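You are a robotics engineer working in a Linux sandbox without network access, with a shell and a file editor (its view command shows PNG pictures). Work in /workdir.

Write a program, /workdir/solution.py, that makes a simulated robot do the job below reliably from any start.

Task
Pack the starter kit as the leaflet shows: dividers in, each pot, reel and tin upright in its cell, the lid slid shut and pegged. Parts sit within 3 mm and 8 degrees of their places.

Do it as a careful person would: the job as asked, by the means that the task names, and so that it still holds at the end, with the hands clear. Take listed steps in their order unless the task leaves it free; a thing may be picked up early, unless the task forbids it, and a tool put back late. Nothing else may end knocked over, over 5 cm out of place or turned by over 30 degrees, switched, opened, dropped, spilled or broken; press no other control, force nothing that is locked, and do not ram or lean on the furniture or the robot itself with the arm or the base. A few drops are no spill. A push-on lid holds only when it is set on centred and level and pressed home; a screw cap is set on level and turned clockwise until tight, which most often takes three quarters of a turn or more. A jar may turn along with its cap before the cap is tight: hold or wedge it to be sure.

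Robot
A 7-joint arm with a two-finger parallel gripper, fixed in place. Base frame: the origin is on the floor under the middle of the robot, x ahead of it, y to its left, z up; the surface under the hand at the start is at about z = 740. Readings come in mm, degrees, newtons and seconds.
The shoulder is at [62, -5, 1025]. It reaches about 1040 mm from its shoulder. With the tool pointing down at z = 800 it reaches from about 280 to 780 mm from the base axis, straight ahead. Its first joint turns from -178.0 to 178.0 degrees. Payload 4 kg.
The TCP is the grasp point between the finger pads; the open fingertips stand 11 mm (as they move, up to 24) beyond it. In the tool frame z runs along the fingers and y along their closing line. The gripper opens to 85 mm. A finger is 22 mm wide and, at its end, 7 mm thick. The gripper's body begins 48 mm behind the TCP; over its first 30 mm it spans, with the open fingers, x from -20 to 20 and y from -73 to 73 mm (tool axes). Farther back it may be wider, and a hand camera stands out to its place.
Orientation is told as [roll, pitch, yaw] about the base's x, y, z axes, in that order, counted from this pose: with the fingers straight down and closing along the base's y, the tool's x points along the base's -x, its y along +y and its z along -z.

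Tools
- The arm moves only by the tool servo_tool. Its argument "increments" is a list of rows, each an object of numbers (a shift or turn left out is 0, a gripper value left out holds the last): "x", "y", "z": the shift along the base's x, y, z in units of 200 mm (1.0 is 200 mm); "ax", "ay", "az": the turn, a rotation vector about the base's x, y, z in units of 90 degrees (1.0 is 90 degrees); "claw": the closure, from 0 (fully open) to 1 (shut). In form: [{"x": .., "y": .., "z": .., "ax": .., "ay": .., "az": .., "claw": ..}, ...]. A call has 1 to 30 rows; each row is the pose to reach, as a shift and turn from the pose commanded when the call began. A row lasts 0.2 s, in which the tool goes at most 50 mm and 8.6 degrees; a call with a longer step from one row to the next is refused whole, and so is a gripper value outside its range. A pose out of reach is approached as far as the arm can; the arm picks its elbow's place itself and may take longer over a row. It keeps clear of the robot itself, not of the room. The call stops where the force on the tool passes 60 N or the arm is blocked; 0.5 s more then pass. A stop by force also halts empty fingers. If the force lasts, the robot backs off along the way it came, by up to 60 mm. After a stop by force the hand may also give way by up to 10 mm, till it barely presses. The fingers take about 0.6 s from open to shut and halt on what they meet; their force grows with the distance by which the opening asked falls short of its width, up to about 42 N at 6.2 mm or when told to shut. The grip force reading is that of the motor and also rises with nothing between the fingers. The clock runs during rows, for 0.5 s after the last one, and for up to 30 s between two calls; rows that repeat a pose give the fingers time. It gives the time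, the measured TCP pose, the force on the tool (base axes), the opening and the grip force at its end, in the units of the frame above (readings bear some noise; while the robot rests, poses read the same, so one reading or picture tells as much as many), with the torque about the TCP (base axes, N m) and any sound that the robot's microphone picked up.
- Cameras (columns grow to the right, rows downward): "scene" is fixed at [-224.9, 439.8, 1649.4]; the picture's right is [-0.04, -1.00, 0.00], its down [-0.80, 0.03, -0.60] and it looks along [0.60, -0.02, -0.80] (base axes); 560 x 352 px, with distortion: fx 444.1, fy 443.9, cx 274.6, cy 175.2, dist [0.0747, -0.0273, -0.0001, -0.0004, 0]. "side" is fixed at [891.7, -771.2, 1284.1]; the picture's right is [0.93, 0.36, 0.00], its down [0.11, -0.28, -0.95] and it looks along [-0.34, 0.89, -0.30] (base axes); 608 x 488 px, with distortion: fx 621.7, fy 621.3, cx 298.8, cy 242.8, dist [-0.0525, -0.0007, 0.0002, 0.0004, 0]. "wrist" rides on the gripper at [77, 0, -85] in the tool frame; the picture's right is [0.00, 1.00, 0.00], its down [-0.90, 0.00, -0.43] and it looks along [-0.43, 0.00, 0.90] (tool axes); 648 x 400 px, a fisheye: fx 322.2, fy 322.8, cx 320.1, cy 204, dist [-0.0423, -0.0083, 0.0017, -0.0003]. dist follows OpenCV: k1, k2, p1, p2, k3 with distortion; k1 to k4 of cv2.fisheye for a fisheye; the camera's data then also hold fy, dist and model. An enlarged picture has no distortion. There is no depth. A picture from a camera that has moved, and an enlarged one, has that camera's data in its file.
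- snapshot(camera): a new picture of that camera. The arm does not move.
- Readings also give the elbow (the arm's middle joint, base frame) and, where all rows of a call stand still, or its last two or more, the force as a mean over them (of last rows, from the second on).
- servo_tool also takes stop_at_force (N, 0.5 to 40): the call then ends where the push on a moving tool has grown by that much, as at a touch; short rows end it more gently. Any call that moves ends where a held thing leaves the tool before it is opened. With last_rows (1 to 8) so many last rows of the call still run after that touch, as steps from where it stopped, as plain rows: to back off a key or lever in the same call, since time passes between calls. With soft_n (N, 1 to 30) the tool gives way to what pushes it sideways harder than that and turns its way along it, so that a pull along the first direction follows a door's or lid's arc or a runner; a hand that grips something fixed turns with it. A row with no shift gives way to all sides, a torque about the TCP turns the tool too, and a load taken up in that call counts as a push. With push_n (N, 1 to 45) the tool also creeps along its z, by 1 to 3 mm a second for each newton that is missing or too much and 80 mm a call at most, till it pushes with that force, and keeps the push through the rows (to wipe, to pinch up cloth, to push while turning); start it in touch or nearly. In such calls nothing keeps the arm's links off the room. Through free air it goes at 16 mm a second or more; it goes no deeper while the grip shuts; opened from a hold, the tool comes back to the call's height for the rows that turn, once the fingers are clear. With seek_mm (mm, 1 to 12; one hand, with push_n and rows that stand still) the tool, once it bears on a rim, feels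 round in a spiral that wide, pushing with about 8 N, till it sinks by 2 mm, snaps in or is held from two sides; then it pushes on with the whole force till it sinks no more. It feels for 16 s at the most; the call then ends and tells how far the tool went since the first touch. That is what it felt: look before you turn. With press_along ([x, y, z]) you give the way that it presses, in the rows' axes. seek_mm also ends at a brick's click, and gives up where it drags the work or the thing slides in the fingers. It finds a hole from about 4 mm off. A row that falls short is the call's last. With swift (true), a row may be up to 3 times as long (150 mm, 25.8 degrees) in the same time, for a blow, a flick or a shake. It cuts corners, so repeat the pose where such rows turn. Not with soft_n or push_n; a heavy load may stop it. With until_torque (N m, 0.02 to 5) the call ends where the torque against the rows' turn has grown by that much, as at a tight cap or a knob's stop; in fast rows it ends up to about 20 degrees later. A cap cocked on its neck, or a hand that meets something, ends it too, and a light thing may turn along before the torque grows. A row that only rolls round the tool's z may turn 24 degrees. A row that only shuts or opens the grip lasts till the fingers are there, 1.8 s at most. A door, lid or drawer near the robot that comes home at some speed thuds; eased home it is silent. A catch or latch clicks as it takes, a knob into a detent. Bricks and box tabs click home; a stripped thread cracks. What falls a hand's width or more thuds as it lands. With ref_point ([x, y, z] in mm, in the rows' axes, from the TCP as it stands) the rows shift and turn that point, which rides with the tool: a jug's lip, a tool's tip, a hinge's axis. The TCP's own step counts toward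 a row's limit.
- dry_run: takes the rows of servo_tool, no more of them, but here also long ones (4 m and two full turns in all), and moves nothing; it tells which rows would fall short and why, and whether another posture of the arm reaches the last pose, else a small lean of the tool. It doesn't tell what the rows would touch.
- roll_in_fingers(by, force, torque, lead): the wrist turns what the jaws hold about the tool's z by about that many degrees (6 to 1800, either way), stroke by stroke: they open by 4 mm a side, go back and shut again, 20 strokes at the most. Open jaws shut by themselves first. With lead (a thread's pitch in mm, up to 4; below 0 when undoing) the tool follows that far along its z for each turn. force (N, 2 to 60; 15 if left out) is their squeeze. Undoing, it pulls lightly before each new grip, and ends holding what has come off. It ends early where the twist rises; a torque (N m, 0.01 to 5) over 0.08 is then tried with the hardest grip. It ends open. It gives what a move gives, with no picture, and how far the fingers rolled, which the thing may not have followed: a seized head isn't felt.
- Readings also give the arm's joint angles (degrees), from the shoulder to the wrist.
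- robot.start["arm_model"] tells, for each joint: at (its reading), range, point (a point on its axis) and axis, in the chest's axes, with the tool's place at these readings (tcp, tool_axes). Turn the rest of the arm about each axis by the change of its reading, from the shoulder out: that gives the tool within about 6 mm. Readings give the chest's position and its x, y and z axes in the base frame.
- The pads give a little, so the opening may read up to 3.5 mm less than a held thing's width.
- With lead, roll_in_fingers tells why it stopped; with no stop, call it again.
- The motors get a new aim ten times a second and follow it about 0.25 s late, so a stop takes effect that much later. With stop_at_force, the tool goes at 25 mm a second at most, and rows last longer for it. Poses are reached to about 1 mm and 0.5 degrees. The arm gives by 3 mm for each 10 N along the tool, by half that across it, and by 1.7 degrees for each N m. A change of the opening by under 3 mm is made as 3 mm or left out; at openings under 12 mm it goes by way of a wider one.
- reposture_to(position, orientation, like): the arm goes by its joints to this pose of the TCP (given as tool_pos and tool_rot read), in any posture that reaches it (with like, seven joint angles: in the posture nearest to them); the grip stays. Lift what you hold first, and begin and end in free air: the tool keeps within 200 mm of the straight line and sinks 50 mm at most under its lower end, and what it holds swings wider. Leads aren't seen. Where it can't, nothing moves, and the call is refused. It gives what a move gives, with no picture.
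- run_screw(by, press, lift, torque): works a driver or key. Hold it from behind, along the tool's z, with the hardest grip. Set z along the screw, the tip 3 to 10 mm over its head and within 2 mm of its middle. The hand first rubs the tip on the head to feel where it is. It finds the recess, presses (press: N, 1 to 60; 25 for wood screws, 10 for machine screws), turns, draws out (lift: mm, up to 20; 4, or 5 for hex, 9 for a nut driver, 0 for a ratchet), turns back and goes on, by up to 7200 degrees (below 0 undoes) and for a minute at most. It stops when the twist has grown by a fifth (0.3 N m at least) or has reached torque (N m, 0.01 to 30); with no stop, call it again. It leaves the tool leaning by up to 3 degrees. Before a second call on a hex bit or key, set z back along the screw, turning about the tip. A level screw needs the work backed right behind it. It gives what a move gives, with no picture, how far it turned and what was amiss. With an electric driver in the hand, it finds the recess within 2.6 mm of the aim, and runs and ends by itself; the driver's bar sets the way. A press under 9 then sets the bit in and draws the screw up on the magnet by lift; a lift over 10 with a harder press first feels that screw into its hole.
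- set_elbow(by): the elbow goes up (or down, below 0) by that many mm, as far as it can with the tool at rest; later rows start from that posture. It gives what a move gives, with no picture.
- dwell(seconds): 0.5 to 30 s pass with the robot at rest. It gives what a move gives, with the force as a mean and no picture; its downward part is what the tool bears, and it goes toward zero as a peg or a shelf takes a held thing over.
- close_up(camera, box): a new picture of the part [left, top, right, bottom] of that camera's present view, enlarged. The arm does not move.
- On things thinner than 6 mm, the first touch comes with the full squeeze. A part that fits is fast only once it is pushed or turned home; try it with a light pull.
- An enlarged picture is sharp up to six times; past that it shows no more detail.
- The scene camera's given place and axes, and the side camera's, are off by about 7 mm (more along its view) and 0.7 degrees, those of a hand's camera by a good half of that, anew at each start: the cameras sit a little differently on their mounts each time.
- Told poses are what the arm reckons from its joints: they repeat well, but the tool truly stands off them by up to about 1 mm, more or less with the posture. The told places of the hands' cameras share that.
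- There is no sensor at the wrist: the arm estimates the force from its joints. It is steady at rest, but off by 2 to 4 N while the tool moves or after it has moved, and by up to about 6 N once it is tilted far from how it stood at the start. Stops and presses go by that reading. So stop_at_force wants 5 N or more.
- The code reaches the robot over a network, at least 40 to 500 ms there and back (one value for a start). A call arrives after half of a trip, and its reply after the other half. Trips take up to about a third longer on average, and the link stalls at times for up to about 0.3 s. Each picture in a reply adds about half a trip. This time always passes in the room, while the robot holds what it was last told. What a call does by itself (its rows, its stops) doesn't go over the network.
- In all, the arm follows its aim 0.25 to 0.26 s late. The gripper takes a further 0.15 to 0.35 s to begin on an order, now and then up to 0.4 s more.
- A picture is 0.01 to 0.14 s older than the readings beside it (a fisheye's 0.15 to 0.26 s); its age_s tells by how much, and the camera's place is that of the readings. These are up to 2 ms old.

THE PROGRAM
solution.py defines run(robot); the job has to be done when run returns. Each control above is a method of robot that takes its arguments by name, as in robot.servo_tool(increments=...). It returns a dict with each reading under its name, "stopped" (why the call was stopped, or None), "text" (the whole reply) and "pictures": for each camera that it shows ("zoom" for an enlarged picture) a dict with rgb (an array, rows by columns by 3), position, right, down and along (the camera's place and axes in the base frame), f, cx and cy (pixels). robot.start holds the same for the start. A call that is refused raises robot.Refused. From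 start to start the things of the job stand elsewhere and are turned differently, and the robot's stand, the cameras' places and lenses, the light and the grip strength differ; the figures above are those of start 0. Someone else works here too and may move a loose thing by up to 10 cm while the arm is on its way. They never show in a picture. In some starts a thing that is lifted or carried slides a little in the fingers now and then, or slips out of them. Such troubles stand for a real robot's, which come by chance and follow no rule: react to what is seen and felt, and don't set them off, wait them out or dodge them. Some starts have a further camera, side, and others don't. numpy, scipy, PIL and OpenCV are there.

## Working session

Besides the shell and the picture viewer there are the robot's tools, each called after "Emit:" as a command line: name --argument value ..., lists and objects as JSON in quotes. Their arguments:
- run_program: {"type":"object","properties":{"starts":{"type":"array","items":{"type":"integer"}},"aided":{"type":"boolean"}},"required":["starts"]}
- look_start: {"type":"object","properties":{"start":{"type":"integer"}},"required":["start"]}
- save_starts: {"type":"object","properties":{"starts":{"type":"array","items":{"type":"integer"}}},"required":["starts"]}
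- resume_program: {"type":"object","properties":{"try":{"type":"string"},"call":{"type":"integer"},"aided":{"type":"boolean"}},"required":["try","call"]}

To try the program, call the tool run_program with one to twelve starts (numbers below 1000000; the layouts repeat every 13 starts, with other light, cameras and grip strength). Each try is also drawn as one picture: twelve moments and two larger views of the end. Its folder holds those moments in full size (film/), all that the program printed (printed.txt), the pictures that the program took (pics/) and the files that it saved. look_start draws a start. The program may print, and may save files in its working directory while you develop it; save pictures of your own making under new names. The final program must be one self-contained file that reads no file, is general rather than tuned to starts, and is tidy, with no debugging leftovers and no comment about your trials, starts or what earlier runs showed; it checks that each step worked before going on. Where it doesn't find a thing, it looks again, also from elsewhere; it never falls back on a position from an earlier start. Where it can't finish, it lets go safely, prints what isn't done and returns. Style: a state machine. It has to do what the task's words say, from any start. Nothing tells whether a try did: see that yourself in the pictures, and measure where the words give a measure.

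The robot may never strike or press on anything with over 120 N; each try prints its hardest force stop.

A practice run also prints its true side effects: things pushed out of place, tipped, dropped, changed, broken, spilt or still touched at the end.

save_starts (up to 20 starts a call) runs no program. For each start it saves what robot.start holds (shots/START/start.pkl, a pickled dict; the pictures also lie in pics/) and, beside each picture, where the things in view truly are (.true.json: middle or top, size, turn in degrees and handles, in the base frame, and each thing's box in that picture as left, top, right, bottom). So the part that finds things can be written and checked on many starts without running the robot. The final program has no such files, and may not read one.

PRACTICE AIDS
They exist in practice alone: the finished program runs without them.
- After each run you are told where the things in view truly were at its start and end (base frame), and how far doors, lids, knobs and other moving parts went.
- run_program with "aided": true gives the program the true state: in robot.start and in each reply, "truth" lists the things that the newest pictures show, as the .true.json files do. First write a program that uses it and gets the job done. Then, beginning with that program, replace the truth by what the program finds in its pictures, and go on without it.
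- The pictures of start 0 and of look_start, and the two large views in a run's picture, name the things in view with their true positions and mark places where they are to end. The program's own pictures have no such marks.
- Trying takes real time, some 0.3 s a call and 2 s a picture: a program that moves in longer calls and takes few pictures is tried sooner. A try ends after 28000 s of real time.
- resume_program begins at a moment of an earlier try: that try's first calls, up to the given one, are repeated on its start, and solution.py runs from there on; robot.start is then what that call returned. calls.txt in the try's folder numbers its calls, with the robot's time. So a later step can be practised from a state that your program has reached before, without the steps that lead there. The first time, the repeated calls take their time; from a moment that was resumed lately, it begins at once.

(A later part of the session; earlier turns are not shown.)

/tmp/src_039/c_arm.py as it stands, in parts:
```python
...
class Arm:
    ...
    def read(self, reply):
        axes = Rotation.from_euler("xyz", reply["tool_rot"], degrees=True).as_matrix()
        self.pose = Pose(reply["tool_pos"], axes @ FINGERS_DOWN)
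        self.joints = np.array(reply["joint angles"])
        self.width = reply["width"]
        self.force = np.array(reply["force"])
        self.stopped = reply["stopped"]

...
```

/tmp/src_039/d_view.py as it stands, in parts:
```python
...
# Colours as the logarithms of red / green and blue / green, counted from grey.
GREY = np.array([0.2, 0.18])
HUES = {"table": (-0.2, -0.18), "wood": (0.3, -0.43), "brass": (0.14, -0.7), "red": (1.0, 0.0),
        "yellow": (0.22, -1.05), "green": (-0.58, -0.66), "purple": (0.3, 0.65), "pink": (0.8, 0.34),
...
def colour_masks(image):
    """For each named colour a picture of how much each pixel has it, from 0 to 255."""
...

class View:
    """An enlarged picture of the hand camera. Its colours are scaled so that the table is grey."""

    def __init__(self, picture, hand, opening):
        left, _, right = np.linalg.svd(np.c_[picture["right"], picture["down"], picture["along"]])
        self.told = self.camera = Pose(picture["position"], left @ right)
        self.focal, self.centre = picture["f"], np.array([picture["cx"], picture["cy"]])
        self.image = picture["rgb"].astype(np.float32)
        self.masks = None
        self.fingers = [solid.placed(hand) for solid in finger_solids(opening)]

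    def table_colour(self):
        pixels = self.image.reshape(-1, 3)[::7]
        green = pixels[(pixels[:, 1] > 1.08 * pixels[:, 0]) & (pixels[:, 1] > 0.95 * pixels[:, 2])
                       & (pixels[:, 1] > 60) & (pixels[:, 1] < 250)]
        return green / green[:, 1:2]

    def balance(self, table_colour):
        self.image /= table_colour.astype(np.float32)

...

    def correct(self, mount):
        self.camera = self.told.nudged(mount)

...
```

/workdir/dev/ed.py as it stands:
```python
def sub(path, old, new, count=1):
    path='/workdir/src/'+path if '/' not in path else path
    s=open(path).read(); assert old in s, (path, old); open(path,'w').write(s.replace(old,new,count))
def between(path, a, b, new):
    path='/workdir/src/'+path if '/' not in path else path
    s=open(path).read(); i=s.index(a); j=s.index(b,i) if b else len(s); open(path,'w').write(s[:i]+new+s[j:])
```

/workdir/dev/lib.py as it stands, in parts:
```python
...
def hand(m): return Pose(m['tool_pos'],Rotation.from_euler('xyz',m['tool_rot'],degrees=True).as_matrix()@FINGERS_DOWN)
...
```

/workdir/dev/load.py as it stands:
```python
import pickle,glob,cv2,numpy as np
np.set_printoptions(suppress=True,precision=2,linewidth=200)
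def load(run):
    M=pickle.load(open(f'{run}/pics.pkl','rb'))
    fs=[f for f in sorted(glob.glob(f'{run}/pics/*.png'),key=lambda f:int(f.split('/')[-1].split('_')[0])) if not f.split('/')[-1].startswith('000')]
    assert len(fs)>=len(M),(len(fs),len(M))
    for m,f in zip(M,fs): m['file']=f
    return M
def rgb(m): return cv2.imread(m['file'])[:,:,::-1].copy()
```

```bash
cd /workdir && cat src/g_find* && cat dev/t42.py && cat dev/lib.py
```

```text
# ---------------------------------------------------------------- finding things

def amount(views, colour, points, solids=()):
    """How much of the colour the views show at these points."""
    values = [view.mask(colour)[tuple(view.project(points[view.sees(points, solids)]).round().astype(int).T[::-1])]
              for view in views]
    return float(np.concatenate(values + [[0.0]]).mean())


def patch(x, y, weight=1.0, hole=None):
    """A piece of a template: a rectangle (ranges x and y) that adds its mean, without an inner one."""
    def inside(u, v, x, y):
        return (x[0] <= u) & (u <= x[1]) & (y[0] <= v) & (v <= y[1])
    return weight, lambda u, v: inside(u, v, x, y) & ~(inside(u, v, *hole) if hole else np.False_)


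def frame(x, y, width, weight=1.0):
    return patch((-x - width, x + width), (-y - width, y + width), weight, ((-x, x), (-y, y)))


def band(inner, outer, weight=1.0):
    return weight, lambda u, v: (inner <= np.hypot(u, v)) & (np.hypot(u, v) <= outer)


class Chart:
    """Views laid on level planes over a grid round a point, for finding things by their colours."""

    def __init__(self, views, middle, span=1300.0, cell=2.5):
        self.views, self.cell = views, cell
        steps = np.arange(-span / 2, span / 2, cell)
        self.grid = np.stack(np.meshgrid(middle[0] + steps, middle[1] + steps, [TABLE]), -1)[:, :, 0]
        self.clear = [1 - view.cover(view.fingers, 3) for view in views]
        self.inside = np.ones(self.grid.shape[:2], bool)

    def hide(self, bodies):
        """From now on leaves out the pixels that show these bodies."""
        for view, clear in zip(self.views, self.clear):
            clear *= 1 - view.cover(bodies, 3)

    def layers(self, colour, height):
        """Per view: the colour's mask on the plane at this height over the table, and where it is seen."""
        for view, clear in zip(self.views, self.clear):
            pixels = view.project(self.grid + height * Z).clip(-1e4, 1e4).astype(np.float32)
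            yield (cv2.remap(picture, pixels, None, cv2.INTER_LINEAR) for picture in (view.mask(colour) * clear, clear))

    def layer(self, colour, height):
        """The views' mean, with a share of the best one, since glare may bleach a colour in the others."""
        masks, seen = np.array([list(pair) for pair in self.layers(colour, height)]).swapaxes(0, 1)
        return (0.7 * masks.sum(0) / np.maximum(seen.sum(0), 0.5) + 0.3 * masks.max(0)) * self.inside

    def away_from(self, bodies, gap, height=3.0):
        """The cells that lie farther than the gap from all of the bodies."""
        points = self.grid[1::3, 1::3] + height * Z
        gaps = np.min([body.distance(points) for body in bodies] + [np.full(points.shape[:2], 1e3)], 0)
        return cv2.resize(gaps, self.grid.shape[1::-1]) > gap

    def find(self, layer, template, size, yaws=(0,), count=1, apart=30.0):
        """The best matches of a template of this radius, as (score, pose on the table)."""
        steps = np.arange(-int(size / self.cell), int(size / self.cell) + 1) * self.cell
        offsets = np.stack(np.meshgrid(steps, steps, [0.0]), -1)[:, :, 0]
        scores = []
        for yaw in yaws:
            u, v, _ = np.moveaxis(offsets @ turn(yaw * Z), -1, 0)
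            kernel = sum(weight * piece(u, v) / piece(u, v).sum() for weight, piece in template)
            scores.append(cv2.filter2D(layer.astype(np.float32), -1, kernel, borderType=cv2.BORDER_CONSTANT))
        best, which, found = np.max(scores, 0), np.argmax(scores, 0), []
        for _ in range(count):
            index = np.unravel_index(best.argmax(), best.shape)
            found.append((float(best[index]), level(self.grid[index], yaws[which[index]])))
            best[np.linalg.norm(self.grid - self.grid[index], axis=2) < apart] = -9
        return found


class Table:
    """The table top as far as it was seen: its outline, its bare parts and the walls behind it."""

    def __init__(self, chart, shoulder):
        self.corner, self.cell = chart.grid[0, 0], chart.cell
        bare = np.max([next(pair) for pair in chart.layers("table", 0)], 0) > 0.5
        solid = cv2.morphologyEx(bare.astype(np.uint8), cv2.MORPH_OPEN, np.ones((9, 9), np.uint8))
        _, labels, stats, _ = cv2.connectedComponentsWithStats(solid)
        areas = np.r_[0, stats[1:, cv2.CC_STAT_AREA]]
        if areas.max() * self.cell ** 2 < 300 ** 2:
            raise Trouble("the table was not found")
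        hull = cv2.convexHull(cv2.findNonZero((areas[labels] > areas.max() / 8).astype(np.uint8)))
        self.inside = cv2.fillConvexPoly(np.zeros_like(solid), hull, 1) > 0
        self.bare = cv2.morphologyEx(bare.astype(np.uint8), cv2.MORPH_CLOSE, np.ones((4, 4), np.uint8)) > 0
        corners = chart.grid[tuple(cv2.approxPolyDP(hull, 3, True)[:, 0, ::-1].T)]
        normals = unit(np.cross(Z, np.roll(corners, -1, 0) - corners))
        normals *= np.sign(((corners.mean(0) - corners) * normals).sum(1))[:, None]
        self.walls = [(corner, normal) for corner, normal in zip(corners, normals) if (shoulder - corner) @ normal > 250]
        self.margins = None

    def distance(self, points):
        """To the nearest wall."""
        return np.min([(points - corner) @ normal for corner, normal in self.walls]
                      + [np.full(points.shape[:-1], np.inf)], 0)

    def account_for(self, chart, bodies):
        """What is known to stand on the table doesn't count as clutter, nor does what it hides."""
        free = (self.bare | ~chart.away_from(bodies, 35)) & self.inside
        within, beyond = (cv2.distanceTransform(side.astype(np.uint8), cv2.DIST_L2, 5) for side in (free, ~free))
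        self.margins = self.cell * (within - beyond)

    def cells(self, points):
        index = np.rint((points - self.corner)[..., :2] / self.cell).astype(int).clip(0, len(self.inside) - 1)
        return index[..., 1], index[..., 0]

    def holds(self, points):
        return self.inside[self.cells(points)].all()

    def margin(self, points):
        """To the table's edge or the nearest clutter; below 0 beyond them."""
        return self.margins[self.cells(points)]

    def shows_in(self, view):
        """For each pixel: does it look at the table or at something on it?"""
        rays = view.rays(np.stack(np.indices(view.image.shape[:2])[::-1], -1))
        return self.inside[self.cells(view.camera.p + rays * (TABLE - view.camera.p[2]) / rays[..., 2:].clip(max=-0.01))]


def best_fit(shape, poses, views, play, solids=()):
    """Of several guesses the one that fits the views best, as (pose, share)."""
    return max((locate(shape, pose, views, play, solids) for pose in poses), key=lambda found: found[1])


REEL_HOLE = 0.4


def hole_depth(views, top):
    """How much darker the middle of a pot's top is than its rim: a reel has a hole there, the tin print."""
    depths = [0.0]
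    for view in views:
        points = top + np.array([[shift + radius * RIM_POINTS for radius in (2.2, 14)]
                                 for shift in np.vstack([0 * Z, 1.5 * RIM_POINTS, 3 * RIM_POINTS])])
        if view.sees(points.reshape(-1, 3)).all():
            light = view.sample(view.project(points.reshape(len(points), -1, 3)))[..., 1].reshape(points.shape[:3])
            depths.append(1 - light[:, 0].max(1).min() / np.median(light[:, 1]))
    return max(depths)


def brown_share(shape, pose, views, solids=()):
    """How well a divider at this pose agrees with the views: its upper face is brown up to its ends, and no farther."""
    up = pose.R[2]
    face = shape.centre + (2 * np.sign(up[1]) * Y if abs(up[1]) > 0.5 else 14 * np.sign(up[2]) * Z)
    along = np.arange(3, shape.length / 2 - 1, 3.0)
    beyond = shape.length / 2 + np.arange(4, 20, 3.0)
    inner, outer = (amount(views, "brown", pose(face + np.outer(np.r_[-x, x], X)), solids) for x in (along, beyond))
    return inner - outer


def ring_share(pose, views):
    """How much brass there is where the ring of a lid at this pose would be."""
    return amount(views, "brass", pose(Lid.RING + 5.5 * RIM_POINTS))


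class Survey:
    """Finds the things on the table in a sweep of wide views, and enters them in the scene."""

    def __init__(self, scene, views, middle, shoulder):
        self.scene, self.views, self.shoulder = scene, views, shoulder
        self.chart = Chart(views, middle)
        scene.table = Table(self.chart, shoulder)
        self.chart.inside = scene.table.inside
        self.facing = heading(middle - shoulder)
        self.find_leaflet()
        self.find_box()

    def find_leaflet(self):
        template = [patch((-205, 205), (5, 60)), patch((-230, 230), (-30, -5), -1),
                    patch((-250, -225), (0, 15), -0.2), patch((225, 250), (0, 15), -0.2)]
        (score, pose), = self.chart.find(self.chart.layer("other", 0), template, 260,
                                         self.facing - np.arange(30, 151, 2.5))
        print('leaflet %.2f' % score, pose.p, pose.yaw)  #D
        if score > 0.6:
            self.scene.leaflet = pose
        if self.scene.leaflet is not None:
            self.chart.hide([body.placed(self.scene.leaflet) for body in LEAFLET])

    def find_box(self):
        template = [frame(110, 50, 10), frame(132, 72, 15, -0.7)]
        found = self.chart.find(self.chart.layer("wood", 60), template, 175, range(0, 180, 4), 2, 150)
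        guesses = [pose @ end for _, pose in found for end in ENDS]
        if self.scene.box is not None:
            guesses = [pose for pose in guesses if abs(wrap(pose.yaw - self.scene.box.yaw)) < 90] + [self.scene.box]
        pose, share = best_fit(Box, guesses, self.views, flat(10, 4))
        print('found box', [round(score, 2) for score, _ in found], '%.2f' % share, err(pose, 'kit box'))  #D
        if share < 0.3:
            raise Trouble("the box was not found")
        self.scene.move_box(pose)

    def find_parts(self):
        """Each thing that is found is hidden from the searches that follow."""
        scene, chart = self.scene, self.chart
        before = {part: part.pose for part in scene.parts[len(scene.dividers):] if not part.packed and part.pose}
        for part in before:
            part.lost_at, part.pose = part.centre, None
        chart.hide(bodies_of(scene.pots))
        self.find_pots()
        chart.hide([Box.OUTSIDE.placed(scene.box)])
        self.find_rack()
        self.find_lid()
        self.find_peg_block()
        self.find_peg()
        for part, pose in before.items():
            if part.pose is None or abs(pose.R[2, 2]) < 0.99:
                part.pose, part.in_doubt = pose, True
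        scene.table.account_for(chart, [Box.OUTSIDE.placed(scene.box), *scene.things()])

    def find_pots(self):
        scene, views = self.scene, self.views
        for colour in ("purple", "green", "yellow", "red", "blue", "pink", "white"):
            wanted = [part for part in scene.pots if part.shape.colour == colour and not part.packed]
            if not wanted:
                continue
            layer = self.chart.layer(colour, 41) * (scene.table.distance(self.chart.grid) > 60)
            shape, found = wanted[-1].shape, []
            for score, pose in self.chart.find(layer, [band(0, 17), band(24, 30, -0.8)], 32, count=len(wanted) + 2):
                if score > 0.15:
                    pose, _ = locate(shape.tops[0], pose.at_height(scene.ground(pose.p)), views, flat(7))
                    found.append((score + 2 * fit(shape, pose, views, flat(0), solids=scene.walls())[1], pose))
            print('found', colour, [round(score, 2) for score, _ in found])  #D
            found = [pose for _, pose in sorted(found, key=lambda entry: -entry[0])[:len(wanted)]]
            if len(wanted) > 1:
                depths = [hole_depth(views, pose.p + 40 * Z) for pose in found] + [REEL_HOLE] * (2 - len(found))
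                print('hole', np.round(depths, 2).tolist())  #D
                wanted.sort(key=lambda part: part.shape.is_reel == (depths[0] < depths[1]))
            for part, pose in zip(wanted, found):
                part.pose = pose
            self.chart.hide(bodies_of(wanted))

    def find_rack(self):
        found = self.chart.find(self.chart.layer("dark", 8), [patch((-38, 38), (-68, 68)), frame(46, 76, 10, -0.8)],
                                105, range(0, 180, 4), 2, 120)
        pose, share = best_fit(Rack, [pose for _, pose in found], self.views, flat(6, 4))
        print('found rack', [round(score, 2) for score, _ in found], '%.2f' % share, err(pose, 'divider rack'))  #D
        if share > 0.3:
            self.scene.rack = pose
            self.chart.hide([Rack.FILLED.placed(pose)])

    def find_lid(self):
        part, chart = self.scene.lid, self.chart
        if part.packed:
            return
        template = [frame(112, 50.5, 5), patch((-22, 22), (-5, 5), 0.25), frame(100, 38, 8, -0.6), frame(122, 60, 8, -0.6)]
        found = chart.find(np.maximum(chart.layer("line", 4), chart.layer("dark", 12) * 0.5),
                           template, 150, range(0, 180, 3), 3, 60)
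        fits = [locate(part.shape, pose @ end, self.views, flat(7, 3)) for _, pose in found for end in ENDS]
        scores = [share + 0.5 * ring_share(pose, self.views) for pose, share in fits]
        pose, share = fits[np.argmax(scores)]
        print('found lid', [round(score, 2) for score, _ in found], np.round(scores, 2).tolist(), '%.2f' % share, err(pose, 'lid'), [wrap(pose.yaw - t['yaw']) for t in true('sliding')])  #D
        part.pose = pose if share > 0.35 else None
        chart.hide(bodies_of([part]))

    def find_peg_block(self):
        template = [patch((-18, 18), (-18, 18)), frame(27, 27, 8, -1.2)]
        (score, pose), = self.chart.find(self.chart.layer("dark", 20), template, 52, range(0, 90, 6))
        print('found block %.2f' % score, err(pose, 'peg block'))  #D
        if score > 0.5:
            self.scene.peg_block = pose
            self.chart.hide([PEG_BLOCK.placed(pose)])

    def find_peg(self):
        part, chart = self.scene.peg, self.chart
        if part.packed:
            return
        lone = chart.find(chart.layer("other", 9), [band(0, 6), band(17, 28, -1.5)], 30, count=6)
        found = sorted(((score + amount(self.views, "brass", pose(9 * Z + 5 * RIM_POINTS))
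                         - np.linalg.norm(pose.p - self.scene.box.p) / 800, pose) for score, pose in lone),
                       key=lambda entry: -entry[0])
        print('found peg', np.round([score for score, _ in found], 2).tolist(), [found[0][1].p - t['centre'] for t in true('locking')])  #D
        part.pose = found[0][1] @ Pose(Peg.height * Z, turn(180 * X)) if found[0][0] > 0.3 else None
# survey regression: python dev/t42.py [boost]
import os; os.environ['OMP_NUM_THREADS']='1'; os.environ['OPENBLAS_NUM_THREADS']='1'
exec(open('/workdir/dev/lib.py').read())
import sys, multiprocessing as mp
cv2.setNumThreads(0)
BOOST=float(sys.argv[1]) if len(sys.argv)>1 else 1
_rgb=rgb
def rgb(m):
    x=_rgb(m)
    if BOOST==1: return x
    W=262.; v=x/W; l=v/(1-np.minimum(v,.985)**4)**.25*BOOST
    return (W*.95*l/(1+l**4)**.25).clip(0,255).round().astype(np.uint8)
def one(r):
    try: M=load(r)
    except Exception: return
    if len(M)<14 or M[0]['time_s']>40 or M[0]['pic']['f']>360: return
    M,vw=opened(r); V=[vw(m) for m in M[:7]]
    c=next(iter(cks(r).values())); sc=Scene(); T={}
    for m in M[:7]:
        for t in m['truth']:
            if t['name'] not in T or 'short' in t['name']: T[t['name']+('%d'%t['centre'][0] if 'short' in t['name'] else '')]=t
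    o={}; bad=[]
    try:
        s=Survey(sc,V,c['middle'],c['shoulder']); box=tpose(T['kit box'])
        o['wood']=s.chart.find(s.chart.layer("wood",60),[frame(110,50,10),frame(132,72,15,-0.7)],175,[box.yaw])[0][0]
        o['box']=np.linalg.norm(sc.box.p-box.p)+abs(wrap(sc.box.yaw-box.yaw)); o['area']=sc.table.inside.sum()*6.25e-6
        s.find_parts()
    except Trouble as e: return r[9:],o,[str(e)]
    if o['box']>5: bad.append('box %.0f'%o['box'])
    lf=[t for m in M for t in m['truth'] if 'leaflet' in t['name']]
    if sc.leaflet is None: bad.append('no leaflet')
    elif lf:
        d=sc.leaflet.inv()(np.array(lf[0]['centre'],float))
        if abs(d[0])>35 or abs(d[1]-85)>35: bad.append('leaflet %s'%d[:2].round())
    for p in sc.pots+[sc.lid,sc.peg]:
        nm={'peg':'locking','lid':'sliding'}.get(p.name,p.name.split()[0]); ts=[t for t in T.values() if nm in t['name']]
        if p.pose is None: bad.append('no '+p.name)
        elif ts:
            d=np.linalg.norm((p.pose.p-ts[0]['centre'])[:2])+(abs(wrap(p.pose.yaw-ts[0]['yaw'])) if p is sc.lid else 0)
            if d>7: bad.append('%s %.0f'%(p.name,d))
    if sc.rack is None: bad.append('no rack')
    if sc.peg_block is None: bad.append('no block')
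    k=next((k for k,m in enumerate(M[:30]) if k>12 and m['pic']['f']>360 and sc.rack is not None and np.linalg.norm(vw(m).project(sc.rack(20*Z))-[324,324])<160 and np.linalg.norm(m['pic']['position']-sc.rack.p)<275),None)
    if k:
        v=vw(M[k]); P,sh=locate(Rack,sc.rack,[v],flat(7,3)); slots=[P@s for s in Rack.slots]; o['brown']=9
        for p in sc.dividers:
            ps=[locate(p.shape,s,[v],np.array([14,1.5,0,0,0,1.5]))[0] for s in slots]; b=[brown_share(p.shape,q,[v]) for q in ps]
            o['brown']=min(o['brown'],max(b)); slots.pop(np.argmax(b))
        if o['brown']<0.8: bad.append('brown %.2f'%o['brown'])
    return r[9:],o,bad
import io
class U(pickle.Unpickler):
    def find_class(s,m,n): return globals()[n] if 'run_path' in m else super().find_class(m,n)
def cks(r): return {0:U(io.BytesIO(next(iter(pickle.load(open(r+'/ck.pkl','rb')).values())))).load()}
R={}
for r in sorted(_g.glob('runs/0[2-9]*')):
    if int(r[5:8])>22 and os.path.exists(r+'/ck.pkl'): R.setdefault(r.split('start')[1],r)
if len(sys.argv)>2: R={k:R[k] for k in sys.argv[2:]}
with mp.Pool(2) as p: O=[o for o in p.map(one,list(R.values()),1) if o]
for r,o,bad in O:
    if bad: print(r,{k:round(float(v),2) for k,v in o.items()},bad)
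for k in ('wood','box','area','brown'): print(k,np.percentile([o[k] for _,o,_ in O if k in o],[0,10,50,90,100]).round(2).tolist())
print(len(O),'starts,',sum(bool(b) for *_,b in O),'bad')
import glob as _g
from scipy.optimize import least_squares
for _f in sorted(_g.glob("/workdir/src/[a-g]_*.py")): exec(compile("".join(l if not l.endswith("  #D\n") or "dbg" in l else "\n" for l in open(_f)),_f,"exec"))
exec(open('/workdir/dev/load.py').read())
def hand(m): return Pose(m['tool_pos'],Rotation.from_euler('xyz',m['tool_rot'],degrees=True).as_matrix()@FINGERS_DOWN)
def view(m,col=None,mount=None):
    v=View(dict(m['pic'],rgb=rgb(m)),hand(m),m['width']); v.raw=rgb(m); v.m=m
    if col is not None: v.balance(col)
    if mount is not None: v.correct(mount)
    return v
def tru(m,name,k=0): return [t for t in m['truth'] if name in t['name']][k]
def tpose(t): return level([*t['centre'][:2],t['foot_top_z'][0]],t['yaw'])
def draw(v,shape,pose,solids=(),im=None,gain=1.0):
    im=np.clip(255*(v.raw[:,:,::-1]/255.*gain)**0.8,0,255).astype(np.uint8).copy() if im is None else im
    s=Sighting(v,shape,pose,1.2,solids)
    if len(s.places):
        off,w=s.match(0.5)
        for p,o,k in zip(s.pixels,off,w):
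            good=k>0.5 and abs(o)<0.3*s.scale+0.7
            cv2.circle(im,(int(p[0]*16),int(p[1]*16)),16,(255,255,0) if good else (255,0,255),-1,cv2.LINE_AA,4)
    return im
def sheet(ims,cols,sc=1,out='/workdir/v/m.png'):
    ims=[cv2.resize(i,None,fx=sc,fy=sc,interpolation=cv2.INTER_AREA if sc<1 else cv2.INTER_CUBIC) for i in ims]
    H=max(i.shape[0] for i in ims);W=max(i.shape[1] for i in ims);M=np.zeros(((len(ims)+cols-1)//cols*H,cols*W,3),np.uint8)
    for k,i in enumerate(ims): M[k//cols*H:k//cols*H+i.shape[0],k%cols*W:k%cols*W+i.shape[1]]=i
    cv2.imwrite(out,M)
class Geo:
    """regress edge offsets on outward and z shifts per edge group"""
    def __init__(s): s.d={}
    def add(s,v,shape,P,key,solids=()):
        g=Sighting(v,shape,P,1.5,solids)
        if not len(g.places): return
        off,w=g.match(0.7)
        a=((v.project(P(g.places+0.1*g.rows[:,6:9]))-g.pixels)*g.normals).sum(1)*10/g.scale
        b=((v.project(P(g.places+0.1*Z))-g.pixels)*g.normals).sum(1)*10/g.scale
        for row,o,k,aa,bb in zip(g.rows,off/g.scale,w,a,b): s.d.setdefault(key(row),[]).append((o,k,aa,bb))
    def show(s):
        for k,v in sorted(s.d.items(),key=str):
            v=np.array(v); g=v[v[:,1]>.5]
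            if len(g)<10: print(k,len(v),'few'); continue
            x=least_squares(lambda x:np.r_[g[:,2:]@x-g[:,0],x[1]*.2],[0,0],loss='cauchy',f_scale=.2)
            print(k,len(v),'found %.2f'%(len(g)/len(v)),'med %.2f'%np.median(g[:,0]),'out,dz',x.x,'res %.2f'%np.median(np.abs(x.fun)))
def linekey(row): return ('x %.1f z %.1f'%(row[0],row[2]) if abs(row[6])>.99 else 'y %.1f z %.1f'%(row[1],row[2]) if abs(row[7])>.99 else 'ring z %.1f'%row[2])+' c%.1f'%row[9]
def survey(r,k=0,cal=True):
    M=load(r); S=[m for m in M if m['tag']=='survey']; col=np.median(np.vstack([view(m).table_colour() for m in S[:4]]),0)
    mount=np.zeros(6)
    if cal:
        import re
        for l in open(r+'/log.txt'):
            g=re.search(r'calib \[([^\]]*)\]',l)
            if g: mount=np.array(g.group(1).split(),float)
    T={}
    for m in S[4*k:4*k+4]:
        for t in m['truth']: T[(t['name'],tuple(t['centre']))]=t
    return [view(m,col,mount) for m in S[4*k:4*k+4]],list(T.values())
import re
def mount_of(r):
    mt=np.zeros(6)
    for l in open(r+'/log.txt'):
        g=re.search(r'calib \[([^\]]*)\]',l)
        if g: mt=np.array(g.group(1).split(),float)
    return mt
def opened(r):
    M=load(r); col=np.median(np.vstack([view(m).table_colour() for m in M[:7 if int(r.split("/")[-1][:3])>22 else 5]]),0); mt=mount_of(r)
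    return M,lambda m:view(m,col,mt)
```

```bash
cd /workdir && cat src/h_hand.py && sed -n 1,200p src/i_job.py && cat dev/t41.py
```

```text
# ---------------------------------------------------------------- moving, looking and gripping

CRUISE = 865.0
WIDE = (124, 0, 524, 300)
NEAR = (144, 0, 504, 300)


class Hand:
    """The arm with its camera, in the scene: moves that keep clear, looks and grips."""

    def __init__(self, robot, scene):
        self.robot, self.scene, self.arm = robot, scene, Arm(robot)
        self.mount = np.zeros(6)
        self.table_colour = None
        self.held = self.held_width = self.grip = None
        self.failed_grasps = []

    def picture(self, window=NEAR):
        reply = self.robot.close_up(camera="wrist", box=list(window))
        view = View(reply["pictures"]["zoom"], self.arm.pose, self.arm.width)
        view.correct(self.mount)
        if self.table_colour is not None:
            view.balance(self.table_colour)
        return view

    def balls(self, opening):
        balls = hand_balls(opening)
        return balls if self.held is None else np.vstack([balls, bulk_balls(self.held.shape.bulk, self.grip)])

    def rank(self, options, opening, but=(), want=8.0, least=1.0):
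        """Takes options of (cost, hand poses, anything more), adds costs for tight room and awkward reach,
        and sorts them. Those that can't be taken are left out."""
        options = [option for option in options if all(self.arm.reaches(pose) for pose in option[1])]
        if not options:
            return []
        poses = [pose for option in options for pose in option[1]]
        gaps = clearance(poses, hand_balls(opening), self.scene.obstacles([self.held, *but]))
        present = self.arm.posture(self.arm.aim)[2]
        ranked = [(cost + max(0, want - gap) + max(map(self.arm.strain, poses))
                   + abs(self.arm.posture(poses[0])[2] - present) / 300, poses, *more)
                  for (cost, poses, *more), gap in zip(options, gaps.reshape(len(options), -1).min(1))
                  if gap >= least]
        return sorted(ranked, key=lambda option: option[0])

    def choose(self, what, options, opening, **rules):
        ranked = self.rank(options, opening, **rules)
        if not ranked:
            raise Trouble(f"no room or reach to {what}")
        return ranked[0][1:]

    def lifted(self, pose, height):
        """The pose at this height or above, drawn in as far as the reach asks and tilted out as far as the wrist does."""
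        pose, outward = pose.at_height(max(height, pose.p[2])), direction(self.arm.azimuth(pose.p))
        while self.arm.posture(pose)[0] > 724 and self.arm.radius(pose.p) > 300:
            pose = pose.shifted(-4 * outward)
        while self.arm.posture(pose)[1] > 115 and pose.R[:, 2] @ outward < 0.3:
            pose = Pose(pose.p, turn(2 * np.cross(outward, Z)) @ pose.R)
        return pose

    def way_to(self, goal, opening, height, step):
        """The lowest way across that keeps clear of all known things, as poses from over the hand to over the goal."""
        arm = self.arm
        balls = self.balls(max(arm.width, opening or 0))
        bodies = self.scene.obstacles([self.held])
        ways = []
        for rise, radius in itertools.product((0, 30, 80, 160), (None, 560, 460)):
            stops = [self.lifted(pose, height + rise) for pose in (arm.aim, goal)]
            if radius:
                stops[1:1] = [pose.shifted(min(0, radius - arm.radius(pose.p)) * direction(arm.azimuth(pose.p)))
                              for pose in stops]
            across = stops[:1] + [pose for a, b in zip(stops, stops[1:]) for pose in arm.steps(a, b, step, polar=True)]
            gaps = clearance(across[1:], balls, bodies)
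            gap = min(gaps.min(), 12) - 5 * any(arm.strain(pose) > 2.4 for pose in across[1:])
            if gap >= min(12, gaps[0] - 1, gaps[-1] - 1) > 5:
                return across
            ways.append((gap, across))
        gap, across = max(ways, key=lambda way: way[0])
        if gap < 2:
            raise Trouble("no free way")
        return across

    def travel(self, goal, opening=None, height=CRUISE, again=True):
        """Goes up, round and down to the goal. If the arm falls short, it straightens out and tries once more."""
        arm = self.arm
        step = 40 if self.held is None else 24
        first, *across = self.way_to(goal, opening, height, step)
        if opening is not None and np.linalg.norm(first.p - arm.aim.p) > 3:
            self.must(arm.line(first, step=20) or arm.stopped == OUT_OF_REACH)
        up, down = arm.steps(arm.aim, first, 0.65 * step), arm.steps(across[-1], goal, 0.65 * step)
        self.must(arm.follow(up + across + down, opening) or arm.stopped == OUT_OF_REACH)
        if arm.twisted():
            if arm.pose.p[2] > 1050:
                arm.straighten()
            else:
                arm.raise_elbow()
        if arm.misses(goal, 5, 3):
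            print('short', arm.pose.p - goal.p, turn_vector(arm.pose.R @ goal.R.T), arm.joints, arm.posture(goal))  #D
            arm.aim = arm.pose
            if not again:
                raise Trouble("the arm fell short of its goal")
            self.withdraw()
            if arm.twisted():
                self.travel(self.high_over(arm.azimuth(arm.pose.p)), again=False)
            self.travel(goal, opening, height, again=False)
        arm.settle()

    def high_over(self, azimuth, tilt=22.0):
        return Pose(self.arm.around(465, azimuth, 1100), hand_axes(azimuth - 180, tilt))

    def must(self, arrived):
        self.check_hold()
        if not arrived:
            raise Trouble(f"stopped on the way: {self.arm.stopped}")

    def check_hold(self):
        if self.held is not None and (self.arm.width < self.held_width - 2.5
                                      or "left the tool" in (self.arm.stopped or "")):
            part, self.held = self.held, None
            part.pose = self.arm.pose @ self.grip
            part.doubt()
            part.pose = None
            raise Trouble(f"the {part.name} slipped out of the fingers")

    def go(self, *goals, step=20.0):
        self.must(self.arm.line(*goals, step=step))

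    def feel(self, *goals, force=8.0, step=5.0):
        """Goes through the goals slowly. True if it met something on the way."""
        arrived = self.arm.line(*goals, step=step, stop_at_force=force)
        self.check_hold()
        return not arrived

    def look_at(self, point, distance, opening=None, tilt=10, yaw=None, window=NEAR):
        """Takes a picture of the point, with the hand as near to this tilt and yaw as the arm can."""
        sight = CAMERA(distance * unit(np.array([0, -0.17, 1])))
        options = [(abs(lean - tilt) / 5 + (0 if yaw is None else abs(wrap(turned - yaw)) / 20),
                    [Pose(point - hand_axes(turned, lean) @ sight, hand_axes(turned, lean))])
                   for turned in range(0, 360, 20) for lean in range(-20, 70, 10)]
        (pose,), = self.choose("look", options, opening or self.arm.width, want=25, least=12)
        self.travel(pose, opening)
        return self.picture(window)

    def take(self, part, grasp, width):
        """From near the grasp: goes to it and grips the part."""
        self.failed_grasps.append(grasp)
        if self.feel(grasp, force=10, step=8):
            print(' met', (grasp.inv() @ self.arm.pose).p, self.arm.force)  #D
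            if np.linalg.norm(self.arm.pose.p - grasp.p) > 4:
                raise Trouble(f"met something on the way to the {part.name}")
            self.go(self.arm.aim.raised(1))
        opening = self.arm.width
        self.arm.open_to(0)
        print('take', part.name, self.arm.width, (grasp.inv() @ self.arm.pose).p)  #D
        if not 0.87 * width - 2 < self.arm.width < width + 2:
            self.arm.open_to(opening)
            raise Trouble(f"the fingers did not close on the {part.name}")
        self.failed_grasps.pop()
        grip = self.arm.pose.inv() @ part.pose
        self.held, self.held_width, part.handled = part, self.arm.width, True
        self.grip = grip.shifted(-grip(part.shape.centre)[1] * Y)

    def measure_grip(self, play):
        """Finds in a picture how the held part sits in the fingers, in case it has slid."""
        shape, views = self.held.shape, [self.picture()]
        pose, share = fit(shape, search(shape, self.arm.pose @ self.grip, views, play), views, np.maximum(play, 0.3))
        d = self.grip.inv() @ self.arm.pose.inv() @ pose; print(' in hand', '%.2f' % share, d.p.round(2).tolist(), turn_vector(d.R).round(2).tolist())  #D
        if share < 0.4:
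            raise Trouble(f"the {self.held.name} has shifted in the fingers")
        self.grip = self.arm.pose.inv() @ pose

    def rise(self, by, step=10.0):
        """Goes up, as far as the arm reaches."""
        goal = self.lifted(self.arm.aim, self.arm.aim.p[2] + by)
        self.must(self.arm.line(goal, step=step) or self.arm.stopped == OUT_OF_REACH)

    def withdraw(self):
        self.rise(max(40, CRUISE + 60 * (self.held is None) - self.arm.aim.p[2]), step=20)
        self.arm.settle()

    def holding_at(self, pose):
        """The pose of the hand that brings the held part to this pose."""
        return pose @ self.grip.inv()

    def release(self, play):
        part, self.held = self.held, None
        part.pose = self.arm.pose @ self.grip
        self.arm.open_to(self.arm.width + play)

    def set_down(self, pose, play):
        """Carries the held part till the hand is at the pose or the part stands, lets go and rises."""
        self.travel(self.lifted(pose, pose.p[2] + 20))
        self.feel(pose, force=7)
        if self.arm.pose.p[2] > pose.p[2] + 15:
            self.scene.reserved += [body.placed(pose @ self.grip) for body in self.held.shape.bulk]
            raise Trouble(f"met something where the {self.held.name} was to go")
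        self.release(play)
        self.rise(35)

    def drag(self, part, top, shift):
        """Sets the shut fingertips on this point of the part and draws it along. False if there is no room."""
        tips = [pinch(top, self.scene.box.yaw + yaw, tilt, 0, 0) for yaw in range(0, 360, 30) for tilt in (0, 20)]
        options = self.rank([(slant(tip), [tip, tip.shifted(shift)]) for tip in tips], 0, but=[part], least=0.3)
        if options:
            tip, _ = options[0][1]
            print('drag', shift, top)  #D
            self.travel(tip.raised(15), opening=0)
            self.feel(tip.raised(-6), force=6, step=2)
            print(' touch', self.arm.pose.p - tip.p, self.arm.force)  #D
            self.go(self.arm.aim.raised(-0.5), self.arm.aim.raised(-0.5).shifted(shift), step=2)
            print(' dragged', self.arm.pose.p - tip.p, self.arm.force)  #D
            self.rise(30)
        return bool(options)

    def press(self, pose, force, start=10.0):
        """Presses down with shut fingers, from start above the pose. Returns how far above it they stay."""
        self.travel(pose.raised(start), opening=0, height=pose.p[2] + 45)
        self.feel(pose.raised(-force / 3 - 3), force=force, step=2)
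        height = self.arm.pose.p[2] - pose.p[2]
        print('press', height, self.arm.force, self.arm.stopped)  #D
        self.rise(45 - height, step=20)
        return height


# ---------------------------------------------------------------- the job

def stages(start, move, count):
    return [start.nudged(share * np.array(move)) for share in np.linspace(0, 1, count)]


LID_WAY = bulk_balls(Lid.bulk, level((230, 0, Box.LEDGE)))
PATIENCE = 12


class Job:
    """The state machine. Each state is a method that does one step, checks it and returns the next state."""

    def __init__(self, robot):
        self.robot, self.scene = robot, Scene()
        self.hand = Hand(robot, self.scene)
        self.arm = self.hand.arm
        camera = robot.start["pictures"]["scene"]
        self.middle = camera["position"] + camera["along"] * (TABLE - camera["position"][2]) / camera["along"][2]
        self.facing = self.arm.azimuth(self.middle)
        self.part = self.views = None
        self.surveyed = self.rack_seen = self.box_placed = False
        self.visits = collections.Counter()

    def run(self, state):
        while state is not None:
            print('==', state.__name__, self.part and self.part.name); checkpoint(self, state)  #D
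            self.visits[state, self.part] += 1
            if self.visits[state, self.part] > PATIENCE and state != self.choose:
                state = self.give_up
            try:
                state = state()
            except (Trouble, self.robot.Refused) as trouble:
                print(f"Trouble: {trouble}.")
                state = self.recover

    # ---- beginning, trouble and end

    def begin(self):
        self.arm.unwind()
        self.hand.travel(self.hand.high_over(self.arm.azimuth(self.arm.pose.p)), opening=0, height=1000)
        return self.survey

    def recover(self):
        """Gets the hand empty and clear; then everything is looked at anew."""
        self.surveyed = False
        self.hand.withdraw()
        if self.part is not None and self.visits[self.recover, self.part] > 1:
            self.part.doubt()
        return self.survey if self.hand.held is None else self.put_aside

    def give_up(self):
        """Lowers what is held till it stands on something, lets go and rises."""
        try:
            if self.hand.held is not None:
                self.arm.line(self.arm.aim.at_height(TABLE + 25), step=5, stop_at_force=6)
                self.hand.release(8)
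            self.hand.withdraw()
        except (Trouble, self.robot.Refused) as trouble:
            print(f"The hand could not be drawn back: {trouble}.")
        print("Not done: " + ", ".join(part.name for part in self.scene.parts if not part.packed) + ".")

    def finish(self):
        self.hand.withdraw()
        print("The kit is packed, shut and pegged.")

    # ---- looking

    def survey(self):
        scene = self.scene
        self.views = self.sweep()
        survey = Survey(scene, self.views, self.middle, self.arm.shoulder)
        if not self.hand.mount.any():
            before = scene.box
            self.calibrate()
            if np.linalg.norm(scene.box.p - before.p) > 12:
                return self.survey
            for view in self.views:
                view.correct(self.hand.mount)
        survey.find_parts()
        self.surveyed, self.rack_seen, self.box_placed = True, False, False
        return self.choose

    def sweep(self):
        """Wide views of the whole table, from other places each time."""
        arm, hand = self.arm, self.hand
        side = 1 if arm.azimuth(arm.pose.p) < self.facing else -1
        facing = self.facing + (-7, 0, 7)[self.visits[self.survey, self.part] % 3]
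        views = []
        for aside, tilt in ((-46, 22), (-23, 22), (-14, 2), (0, 22), (14, 2), (23, 22), (46, 22)):
            hand.travel(hand.high_over(facing + side * aside, tilt), opening=0, height=1000)
            views.append(hand.picture(WIDE))
        if hand.table_colour is None:
            hand.table_colour = np.median(np.vstack([view.table_colour() for view in views]), 0)
            for view in views:
                view.balance(hand.table_colour)
        return views

    def calibrate(self):
        """Finds how the camera sits on the hand, from the box seen from several sides."""
        hand, scene = self.hand, self.scene
        views = []
        facing = self.arm.azimuth(scene.box.p) - 180
        for turned, x, y, z in ((0, 0, 0, 190), (-100, 50, 0, 150), (-50, -70, 20, 130),
                                (40, 70, -20, 130), (100, -50, 0, 150), (100, 60, 0, 120)):
            options = [(abs(more) / 5 + back / 10, [Pose(scene.box((x, y, z)) + back * direction(facing),
                                                         hand_axes(facing + turned + more))])
                       for more in (0, -20, 20, -40, 40) for back in (0, 30, 60, 100)]
            (pose,), = hand.choose("look at the box", options, 0, want=25, least=12)
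            hand.travel(pose)
            views.append(hand.picture())
        mounts = np.zeros((len(ENDS), 6))
        fits = [fit(Box, scene.box @ end, views, flat(10, 5), reach=14, mount=mount) for end, mount in zip(ENDS, mounts)]
        (pose, _), mount = max(zip(fits, mounts), key=lambda found: found[0][1])
        for view in views:
            view.correct(mount)
        shares = [fit(Box, pose, [view], flat(0), reach=0.5)[1] for view in views]
        print('calib', mount, np.round(shares, 2).tolist(), err(pose, 'kit box'))  #D
        if min(shares) < 0.2 or np.mean(shares) < 0.5:
            raise Trouble("the box was not where it had been seen")
        hand.mount = mount
        scene.move_box(pose)

    def across(self, pose):
        """The hand's yaw at which a long thing at this pose lies across the picture, clear of the fingers."""
        facing = self.arm.azimuth(pose.p) - 180
        return facing + wrap(pose.yaw + 90 - facing, 180)

    def detour(self, pose):
        """The shift that brings the camera over the inside of the box."""
        eye, inside = self.scene.box.inv()(pose(CAMERA.p)), np.array([100, 35, np.inf])
        return self.scene.box.R @ (eye.clip(-inside, inside) - eye)

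    def look_into_box(self, near=None):
        """Takes a picture from over the part's place in the box, or near this pose, and measures the box anew."""
        hand = self.hand
        options = near and hand.rank([(0, [near.shifted(self.detour(near))])], self.arm.width)
        if options:
            hand.travel(options[0][1][0], height=min(CRUISE, near.p[2]))
            view = hand.picture()
        else:
            view = hand.look_at(self.scene.box(self.part.home.p * [0.8, 0.5, 0] + 45 * Z), 170)
        self.measure_box(view)
        return view

    def measure_box(self, view, play=flat(10, 3), least=0.5):
        held = [] if self.hand.held is None else self.hand.held.shape.solids
        solids = [solid.placed(self.arm.pose @ self.hand.grip) for solid in held]
        pose, share = locate(Box, self.scene.box, [view], play, solids)
        if self.hand.held: print('held', held_error(self.hand))  #D
        print('box', '%.2f' % share, (self.scene.box.inv() @ pose).p[:2], round(wrap(pose.yaw - self.scene.box.yaw), 2), err(pose, 'kit box'))  #D
        if share < least:
            raise Trouble("the box was not where it had been seen")
        self.scene.move_box(pose)

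    def measure(self, part, view, play, shapes=None, solids=(), least=0.38):
        """Finds the part in the view, near where it was last seen. Returns the share of its edges that show."""
        pose, share = max((locate(shape, part.pose, [view], play, solids) for shape in shapes or [part.shape]),
                          key=lambda found: found[1])
        print('measure', part.name, '%.2f' % share, (part.pose.inv() @ pose).p, err(pose, part.name))  #D
        if share < least:
            raise Trouble(f"the {part.name} was not where it had been seen")
        part.pose = pose
        return share

    def free_spots(self, near, room):
        """Places on the table with this much room round them, as (cost, place), the best first."""
        spots = np.array([self.arm.around(radius, azimuth, TABLE) for radius in range(380, 680, 25)
                          for azimuth in self.facing + np.arange(-50, 50, 3)])
        gaps = self.scene.room(spots, [self.part])
        costs = np.linalg.norm(spots - near, axis=1) / 100 + np.maximum(0, 2 * room - gaps) / 15
        return [(costs[index], spots[index]) for index in np.argsort(costs) if gaps[index] > room]

    # ---- the order of the work

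    def choose(self):
        """Parts that are missing or may have fallen come first, then those astray in the box, then the leaflet's order."""
        scene = self.scene
        waiting = [part for part in scene.parts if not part.packed]
        if not waiting:
            return self.finish
        if not self.surveyed:
            return self.survey
        if not self.rack_seen and not all(part.handled for part in scene.dividers):
            return self.look_into_rack
        self.part = part = min(waiting, key=lambda part: 0 if part.in_doubt or not part.pose else 2 - scene.in_box(part.centre))
        Spy.me.tag = part.name  #D
        if part.in_doubt or part.pose is None:
            return self.examine
        if not self.box_placed and not scene.lid.packed:
            return self.make_room
        return self.next_step()

    def next_step(self):
        """What to do with the part, by where and how it lies."""
        scene, part, shape = self.scene, self.part, self.part.shape
        if part.pose.R[2, 2] < 0.99:
            return self.lift
import os; os.environ['OMP_NUM_THREADS']='1'; os.environ['OPENBLAS_NUM_THREADS']='1'
exec(open('/workdir/dev/lib.py').read())
import sys, multiprocessing as mp
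cv2.setNumThreads(0)
def expand(v,W): return v/np.maximum(1-(v/W)**4,0.25)**0.25
def expand(v,W):
    x=np.arange(1,257.); k=np.maximum(1-(x/W)**4,0.4); lut=np.exp(np.cumsum(np.r_[0,np.diff(np.log(x))/k[1:]]))-1
    return np.interp(v,np.arange(256),lut)
def one(r):
    try: M=load(r)
    except Exception: return
    M=M[:7]
    if len(M)<7 or M[0]['time_s']>40 or M[0]['pic']['f']>360: return
    V=[view(m) for m in M]; mt=mount_of(r)
    px=np.vstack([cv2.resize(v.image,(81,81),interpolation=cv2.INTER_AREA).reshape(-1,3) for v in V])
    g=px[(px[:,1]>1.08*px[:,0])&(px[:,1]>.95*px[:,2])&(px[:,1]>60)&(px[:,1]<250)]
    c=np.log(g[:,::2]/g[:,1:2]); g=g[np.linalg.norm(c-np.median(c,0),axis=1)<0.14]
    Ws=np.arange(200,400,4); sp=[]
    for W in Ws:
        e=np.log(expand(g,W)); c=e[:,::2]-e[:,1:2]; sp.append(np.abs(c-np.median(c,0)).clip(0,0.06).mean())
    W=Ws[np.argmin(sp)]; e=expand(g,W); col=np.median(e/e[:,1:2],0)
    top=np.percentile(np.concatenate([v.image[::2,::2].max(2).ravel() for v in V]),99.97)
    out={'run':r[5:],'col':col,'W':W,'top':top,'sp':(min(sp),sp[-1])}
    for v in V: v.image=(expand(v.image,W)/col).astype(np.float32); v.correct(mt)
    def ch(name,pts):
        S=[]
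        for v in V:
            T=[t for t in v.m['truth'] if name in t['name']]
            if not T: continue
            P=tpose(T[0])(pts); P=P[v.sees(P)]
            if len(P): S.append(v.sample(v.project(P)[None])[0])
        if not S: return np.full(3,np.nan)
        S=np.vstack(S); L=np.log(S+6*np.exp([GREY[0],0,GREY[1]])); return np.r_[np.median(L[:,::2]-L[:,1:2]-GREY,0),np.median(S[:,1])]
    out['rim']=ch('kit box',np.array([(x,y,63) for x in range(-100,90,10) for y in (-56.5,56.5)]))
    for n in ('red','yellow','green','purple','pink','blue','white'): out[n]=ch(n,40*Z+12*RIM_POINTS)
    out['div']=ch('short',np.array([(x,0,28) for x in range(-40,41,5)]))
    return out
R={}
for r in sorted(_g.glob('runs/0[2-9]*')):
    if int(r[5:8])>22: R.setdefault(r.split('start')[1],r)
with mp.Pool(2) as p: O=[o for o in p.map(one,list(R.values()),1) if o]
old={o['run']:o for o in pickle.load(open('/tmp/cols.pkl','rb'))}
f=lambda a:'%5.2f %5.2f'%tuple(a[:2])
for o in sorted(O,key=lambda o:old[o['run']]['rim'][0])[:35:1]:
  if old[o['run']]['rim'][0]<0.2 or len(sys.argv)>1: print(o['run'][4:].ljust(9),'W%3d top %3d'%(o['W'],o['top']),'sp %.3f %.3f'%o['sp'],'| rim',f(o['rim']),'| div',f(o['div']),'| yel',f(o['yellow']),'| wh',f(o['white']))
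print('W',sorted((int(o['W']),int(o['top'])) for o in O))
for n in ('rim','div','white','red','yellow','green','purple','pink','blue'):
    a,b=(np.array([o[n][:2] for o in X]) for X in (old.values(),O))
    print(n.ljust(7),'old',f(np.nanmedian(a,0)),'sd',f(np.nanstd(a,0)),'new',f(np.nanmedian(b,0)),'sd',f(np.nanstd(b,0)))
```

```bash
cd /workdir && cat dev/ed.py && cat > /tmp/e1.py <<'EOF'
exec(open('/workdir/dev/ed.py').read())
sub('d_view.py','''GREY = np.array([0.2, 0.18])
HUES = {"table": (-0.2, -0.18),''','''GREY = np.array([0.24, 0.17])
HUES = {"table": (-0.24, -0.17),''')
sub('d_view.py','''class View:
    """An enlarged picture of the hand camera. Its colours are scaled so that the table is grey."""
''','''class Tone:
    """How the camera renders colours, judged by the green table: its cast, and how much it flattens bright tones."""

    def __init__(self, views):
        pixels = np.vstack([cv2.resize(view.image, (81, 81), interpolation=cv2.INTER_AREA).reshape(-1, 3)
                            for view in views])
        red, green, blue = pixels.T
        table = pixels[(green > 1.04 * red) & (green > 0.95 * blue) & (green > 60) & (green < 250)]

        def unevenness(knee):
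            logs = np.log(self.stretched(table, knee))
            chroma = logs[:, ::2] - logs[:, 1:2]
            return np.abs(chroma - np.median(chroma, 0)).clip(0, 0.06).mean()

        self.knee = min(range(270, 401, 5), key=unevenness)
        self.cast, self.true_cast = (np.median(colours / colours[:, 1:2], 0)
                                     for colours in (table, self.stretched(table, self.knee)))

    @staticmethod
    def stretched(colours, knee):
        return colours * (1 + np.square(np.square(colours / np.float32(knee))))

    def restored(self, image):
        """A balanced picture with the colours of its bright parts brought back."""
        return self.stretched(image * self.cast, self.knee) / self.true_cast


class View:
    """An enlarged picture of the hand camera. Its colours are scaled so that the table is grey."""
''')
between('d_view.py','    def table_colour(self):','    def correct(self, mount):','''    def balance(self, tone):
        self.tone, self.image = tone, self.image / tone.cast

    def mask(self, colour):
        """How much each pixel has the colour, from 0 to 1."""
        self.masks = self.masks or colour_masks(self.tone.restored(self.image))
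        return self.masks[colour] / np.float32(255)

''')
sub('d_view.py','        self.masks = None\n','        self.tone = self.masks = None\n')
sub('h_hand.py','        self.table_colour = None\n','        self.tone = None\n')
sub('h_hand.py','''        if self.table_colour is not None:
            view.balance(self.table_colour)''','''        if self.tone is not None:
            view.balance(self.tone)''')
sub('i_job.py','''        if hand.table_colour is None:
            hand.table_colour = np.median(np.vstack([view.table_colour() for view in views]), 0)
            for view in views:
                view.balance(hand.table_colour)''','''        if hand.tone is None:
            hand.tone = Tone(views)
            for view in views:
                view.balance(hand.tone)''')
EOF
python /tmp/e1.py; grep -n "table_colour\|def mask\|def correct\|def balance" -r src dev/*.py | cut -c1-170; grep -n "\.image\b" src/*.py | cut -c1-170
```

```text
def sub(path, old, new, count=1):
    path='/workdir/src/'+path if '/' not in path else path
    s=open(path).read(); assert old in s, (path, old); open(path,'w').write(s.replace(old,new,count))
def between(path, a, b, new):
    path='/workdir/src/'+path if '/' not in path else path
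    s=open(path).read(); i=s.index(a); j=s.index(b,i) if b else len(s); open(path,'w').write(s[:i]+new+s[j:])
src/d_view.py:181:    def balance(self, tone):
src/d_view.py:184:    def mask(self, colour):
src/d_view.py:189:    def correct(self, mount):
dev/lib.py:45:    M=load(r); S=[m for m in M if m['tag']=='survey']; col=np.median(np.vstack([view(m).table_colour() for m in S[:4]]),0)
dev/lib.py:64:    M=load(r); col=np.median(np.vstack([view(m).table_colour() for m in M[:7 if int(r.split("/")[-1][:3])>22 else 5]]),0); mt=mount_of(r)
dev/mock.py:10:    def table_colour(s): return np.ones((3,3))
dev/mock.py:11:    def balance(s,c): pass
dev/t1.py:6:    col=np.median(np.vstack([view(m).table_colour() for m in M if m['tag'] in('rack','lid')]),0)
dev/t11.py:4:    M=load(r); col=np.median(np.vstack([view(m).table_colour() for m in M if m['tag']=='survey']),0)
dev/t12.py:14:    M=load(r); col=np.median(np.vstack([view(m).table_colour() for m in M if m['tag']=='survey']),0)
dev/t13.py:5:    M=load('runs/'+r); col=np.median(np.vstack([view(m).table_colour() for m in M[:5]]),0)
dev/t14.py:16:    M=load('runs/'+r); col=np.median(np.vstack([view(m).table_colour() for m in M[:5]]),0); mt=mount_of('runs/'+r)
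dev/t16.py:5:    M=load(r); D=[m for m in M if m['tag'].startswith('drop')]; col=np.median(np.vstack([view(m).table_colour() for m in M[:5]]),0)
dev/t18.py:4:M=load(r); col=np.median(np.vstack([view(m).table_colour() for m in M[:5]]),0)
dev/t38.py:4:col=np.median(np.vstack([view(m).table_colour() for m in M[:7]]),0); print(col)
dev/t39.py:10:    V=[view(m) for m in M]; col=np.median(np.vstack([v.table_colour() for v in V]),0); mt=mount_of(r)
dev/t4.py:5:    M=load(r); col=np.median(np.vstack([view(m).table_colour() for m in M if m['tag']=='survey']),0)
dev/t5.py:3:col=np.median(np.vstack([view(m).table_colour() for m in M if m['tag']=='survey']),0)
dev/vis0.py:6:def corrected(pic,cal):
src/d_view.py:147:        pixels = np.vstack([cv2.resize(view.image, (81, 81), interpolation=cv2.INTER_AREA).reshape(-1, 3)
src/d_view.py:177:        self.image = picture["rgb"].astype(np.float32)
src/d_view.py:182:        self.tone, self.image = tone, self.image / tone.cast
src/d_view.py:186:        self.masks = self.masks or colour_masks(self.tone.restored(self.image))
src/d_view.py:202:        seen = ((pixels > border) & (pixels < np.array(self.image.shape[1::-1]) - 1 - border)).all(-1)
src/d_view.py:209:        mask = np.zeros(self.image.shape[:2], np.float32)
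src/d_view.py:217:        return cv2.remap(self.image, grid, None, cv2.INTER_LINEAR, borderMode=cv2.BORDER_REPLICATE)
src/g_find.py:120:        rays = view.rays(np.stack(np.indices(view.image.shape[:2])[::-1], -1))
src/g_hunt.py:36:        grey = np.log(view.image.mean(2) + 20)
src/g_hunt.py:74:            likely, grey = 0.8 * view.mask("dark"), view.image.mean(2)
```

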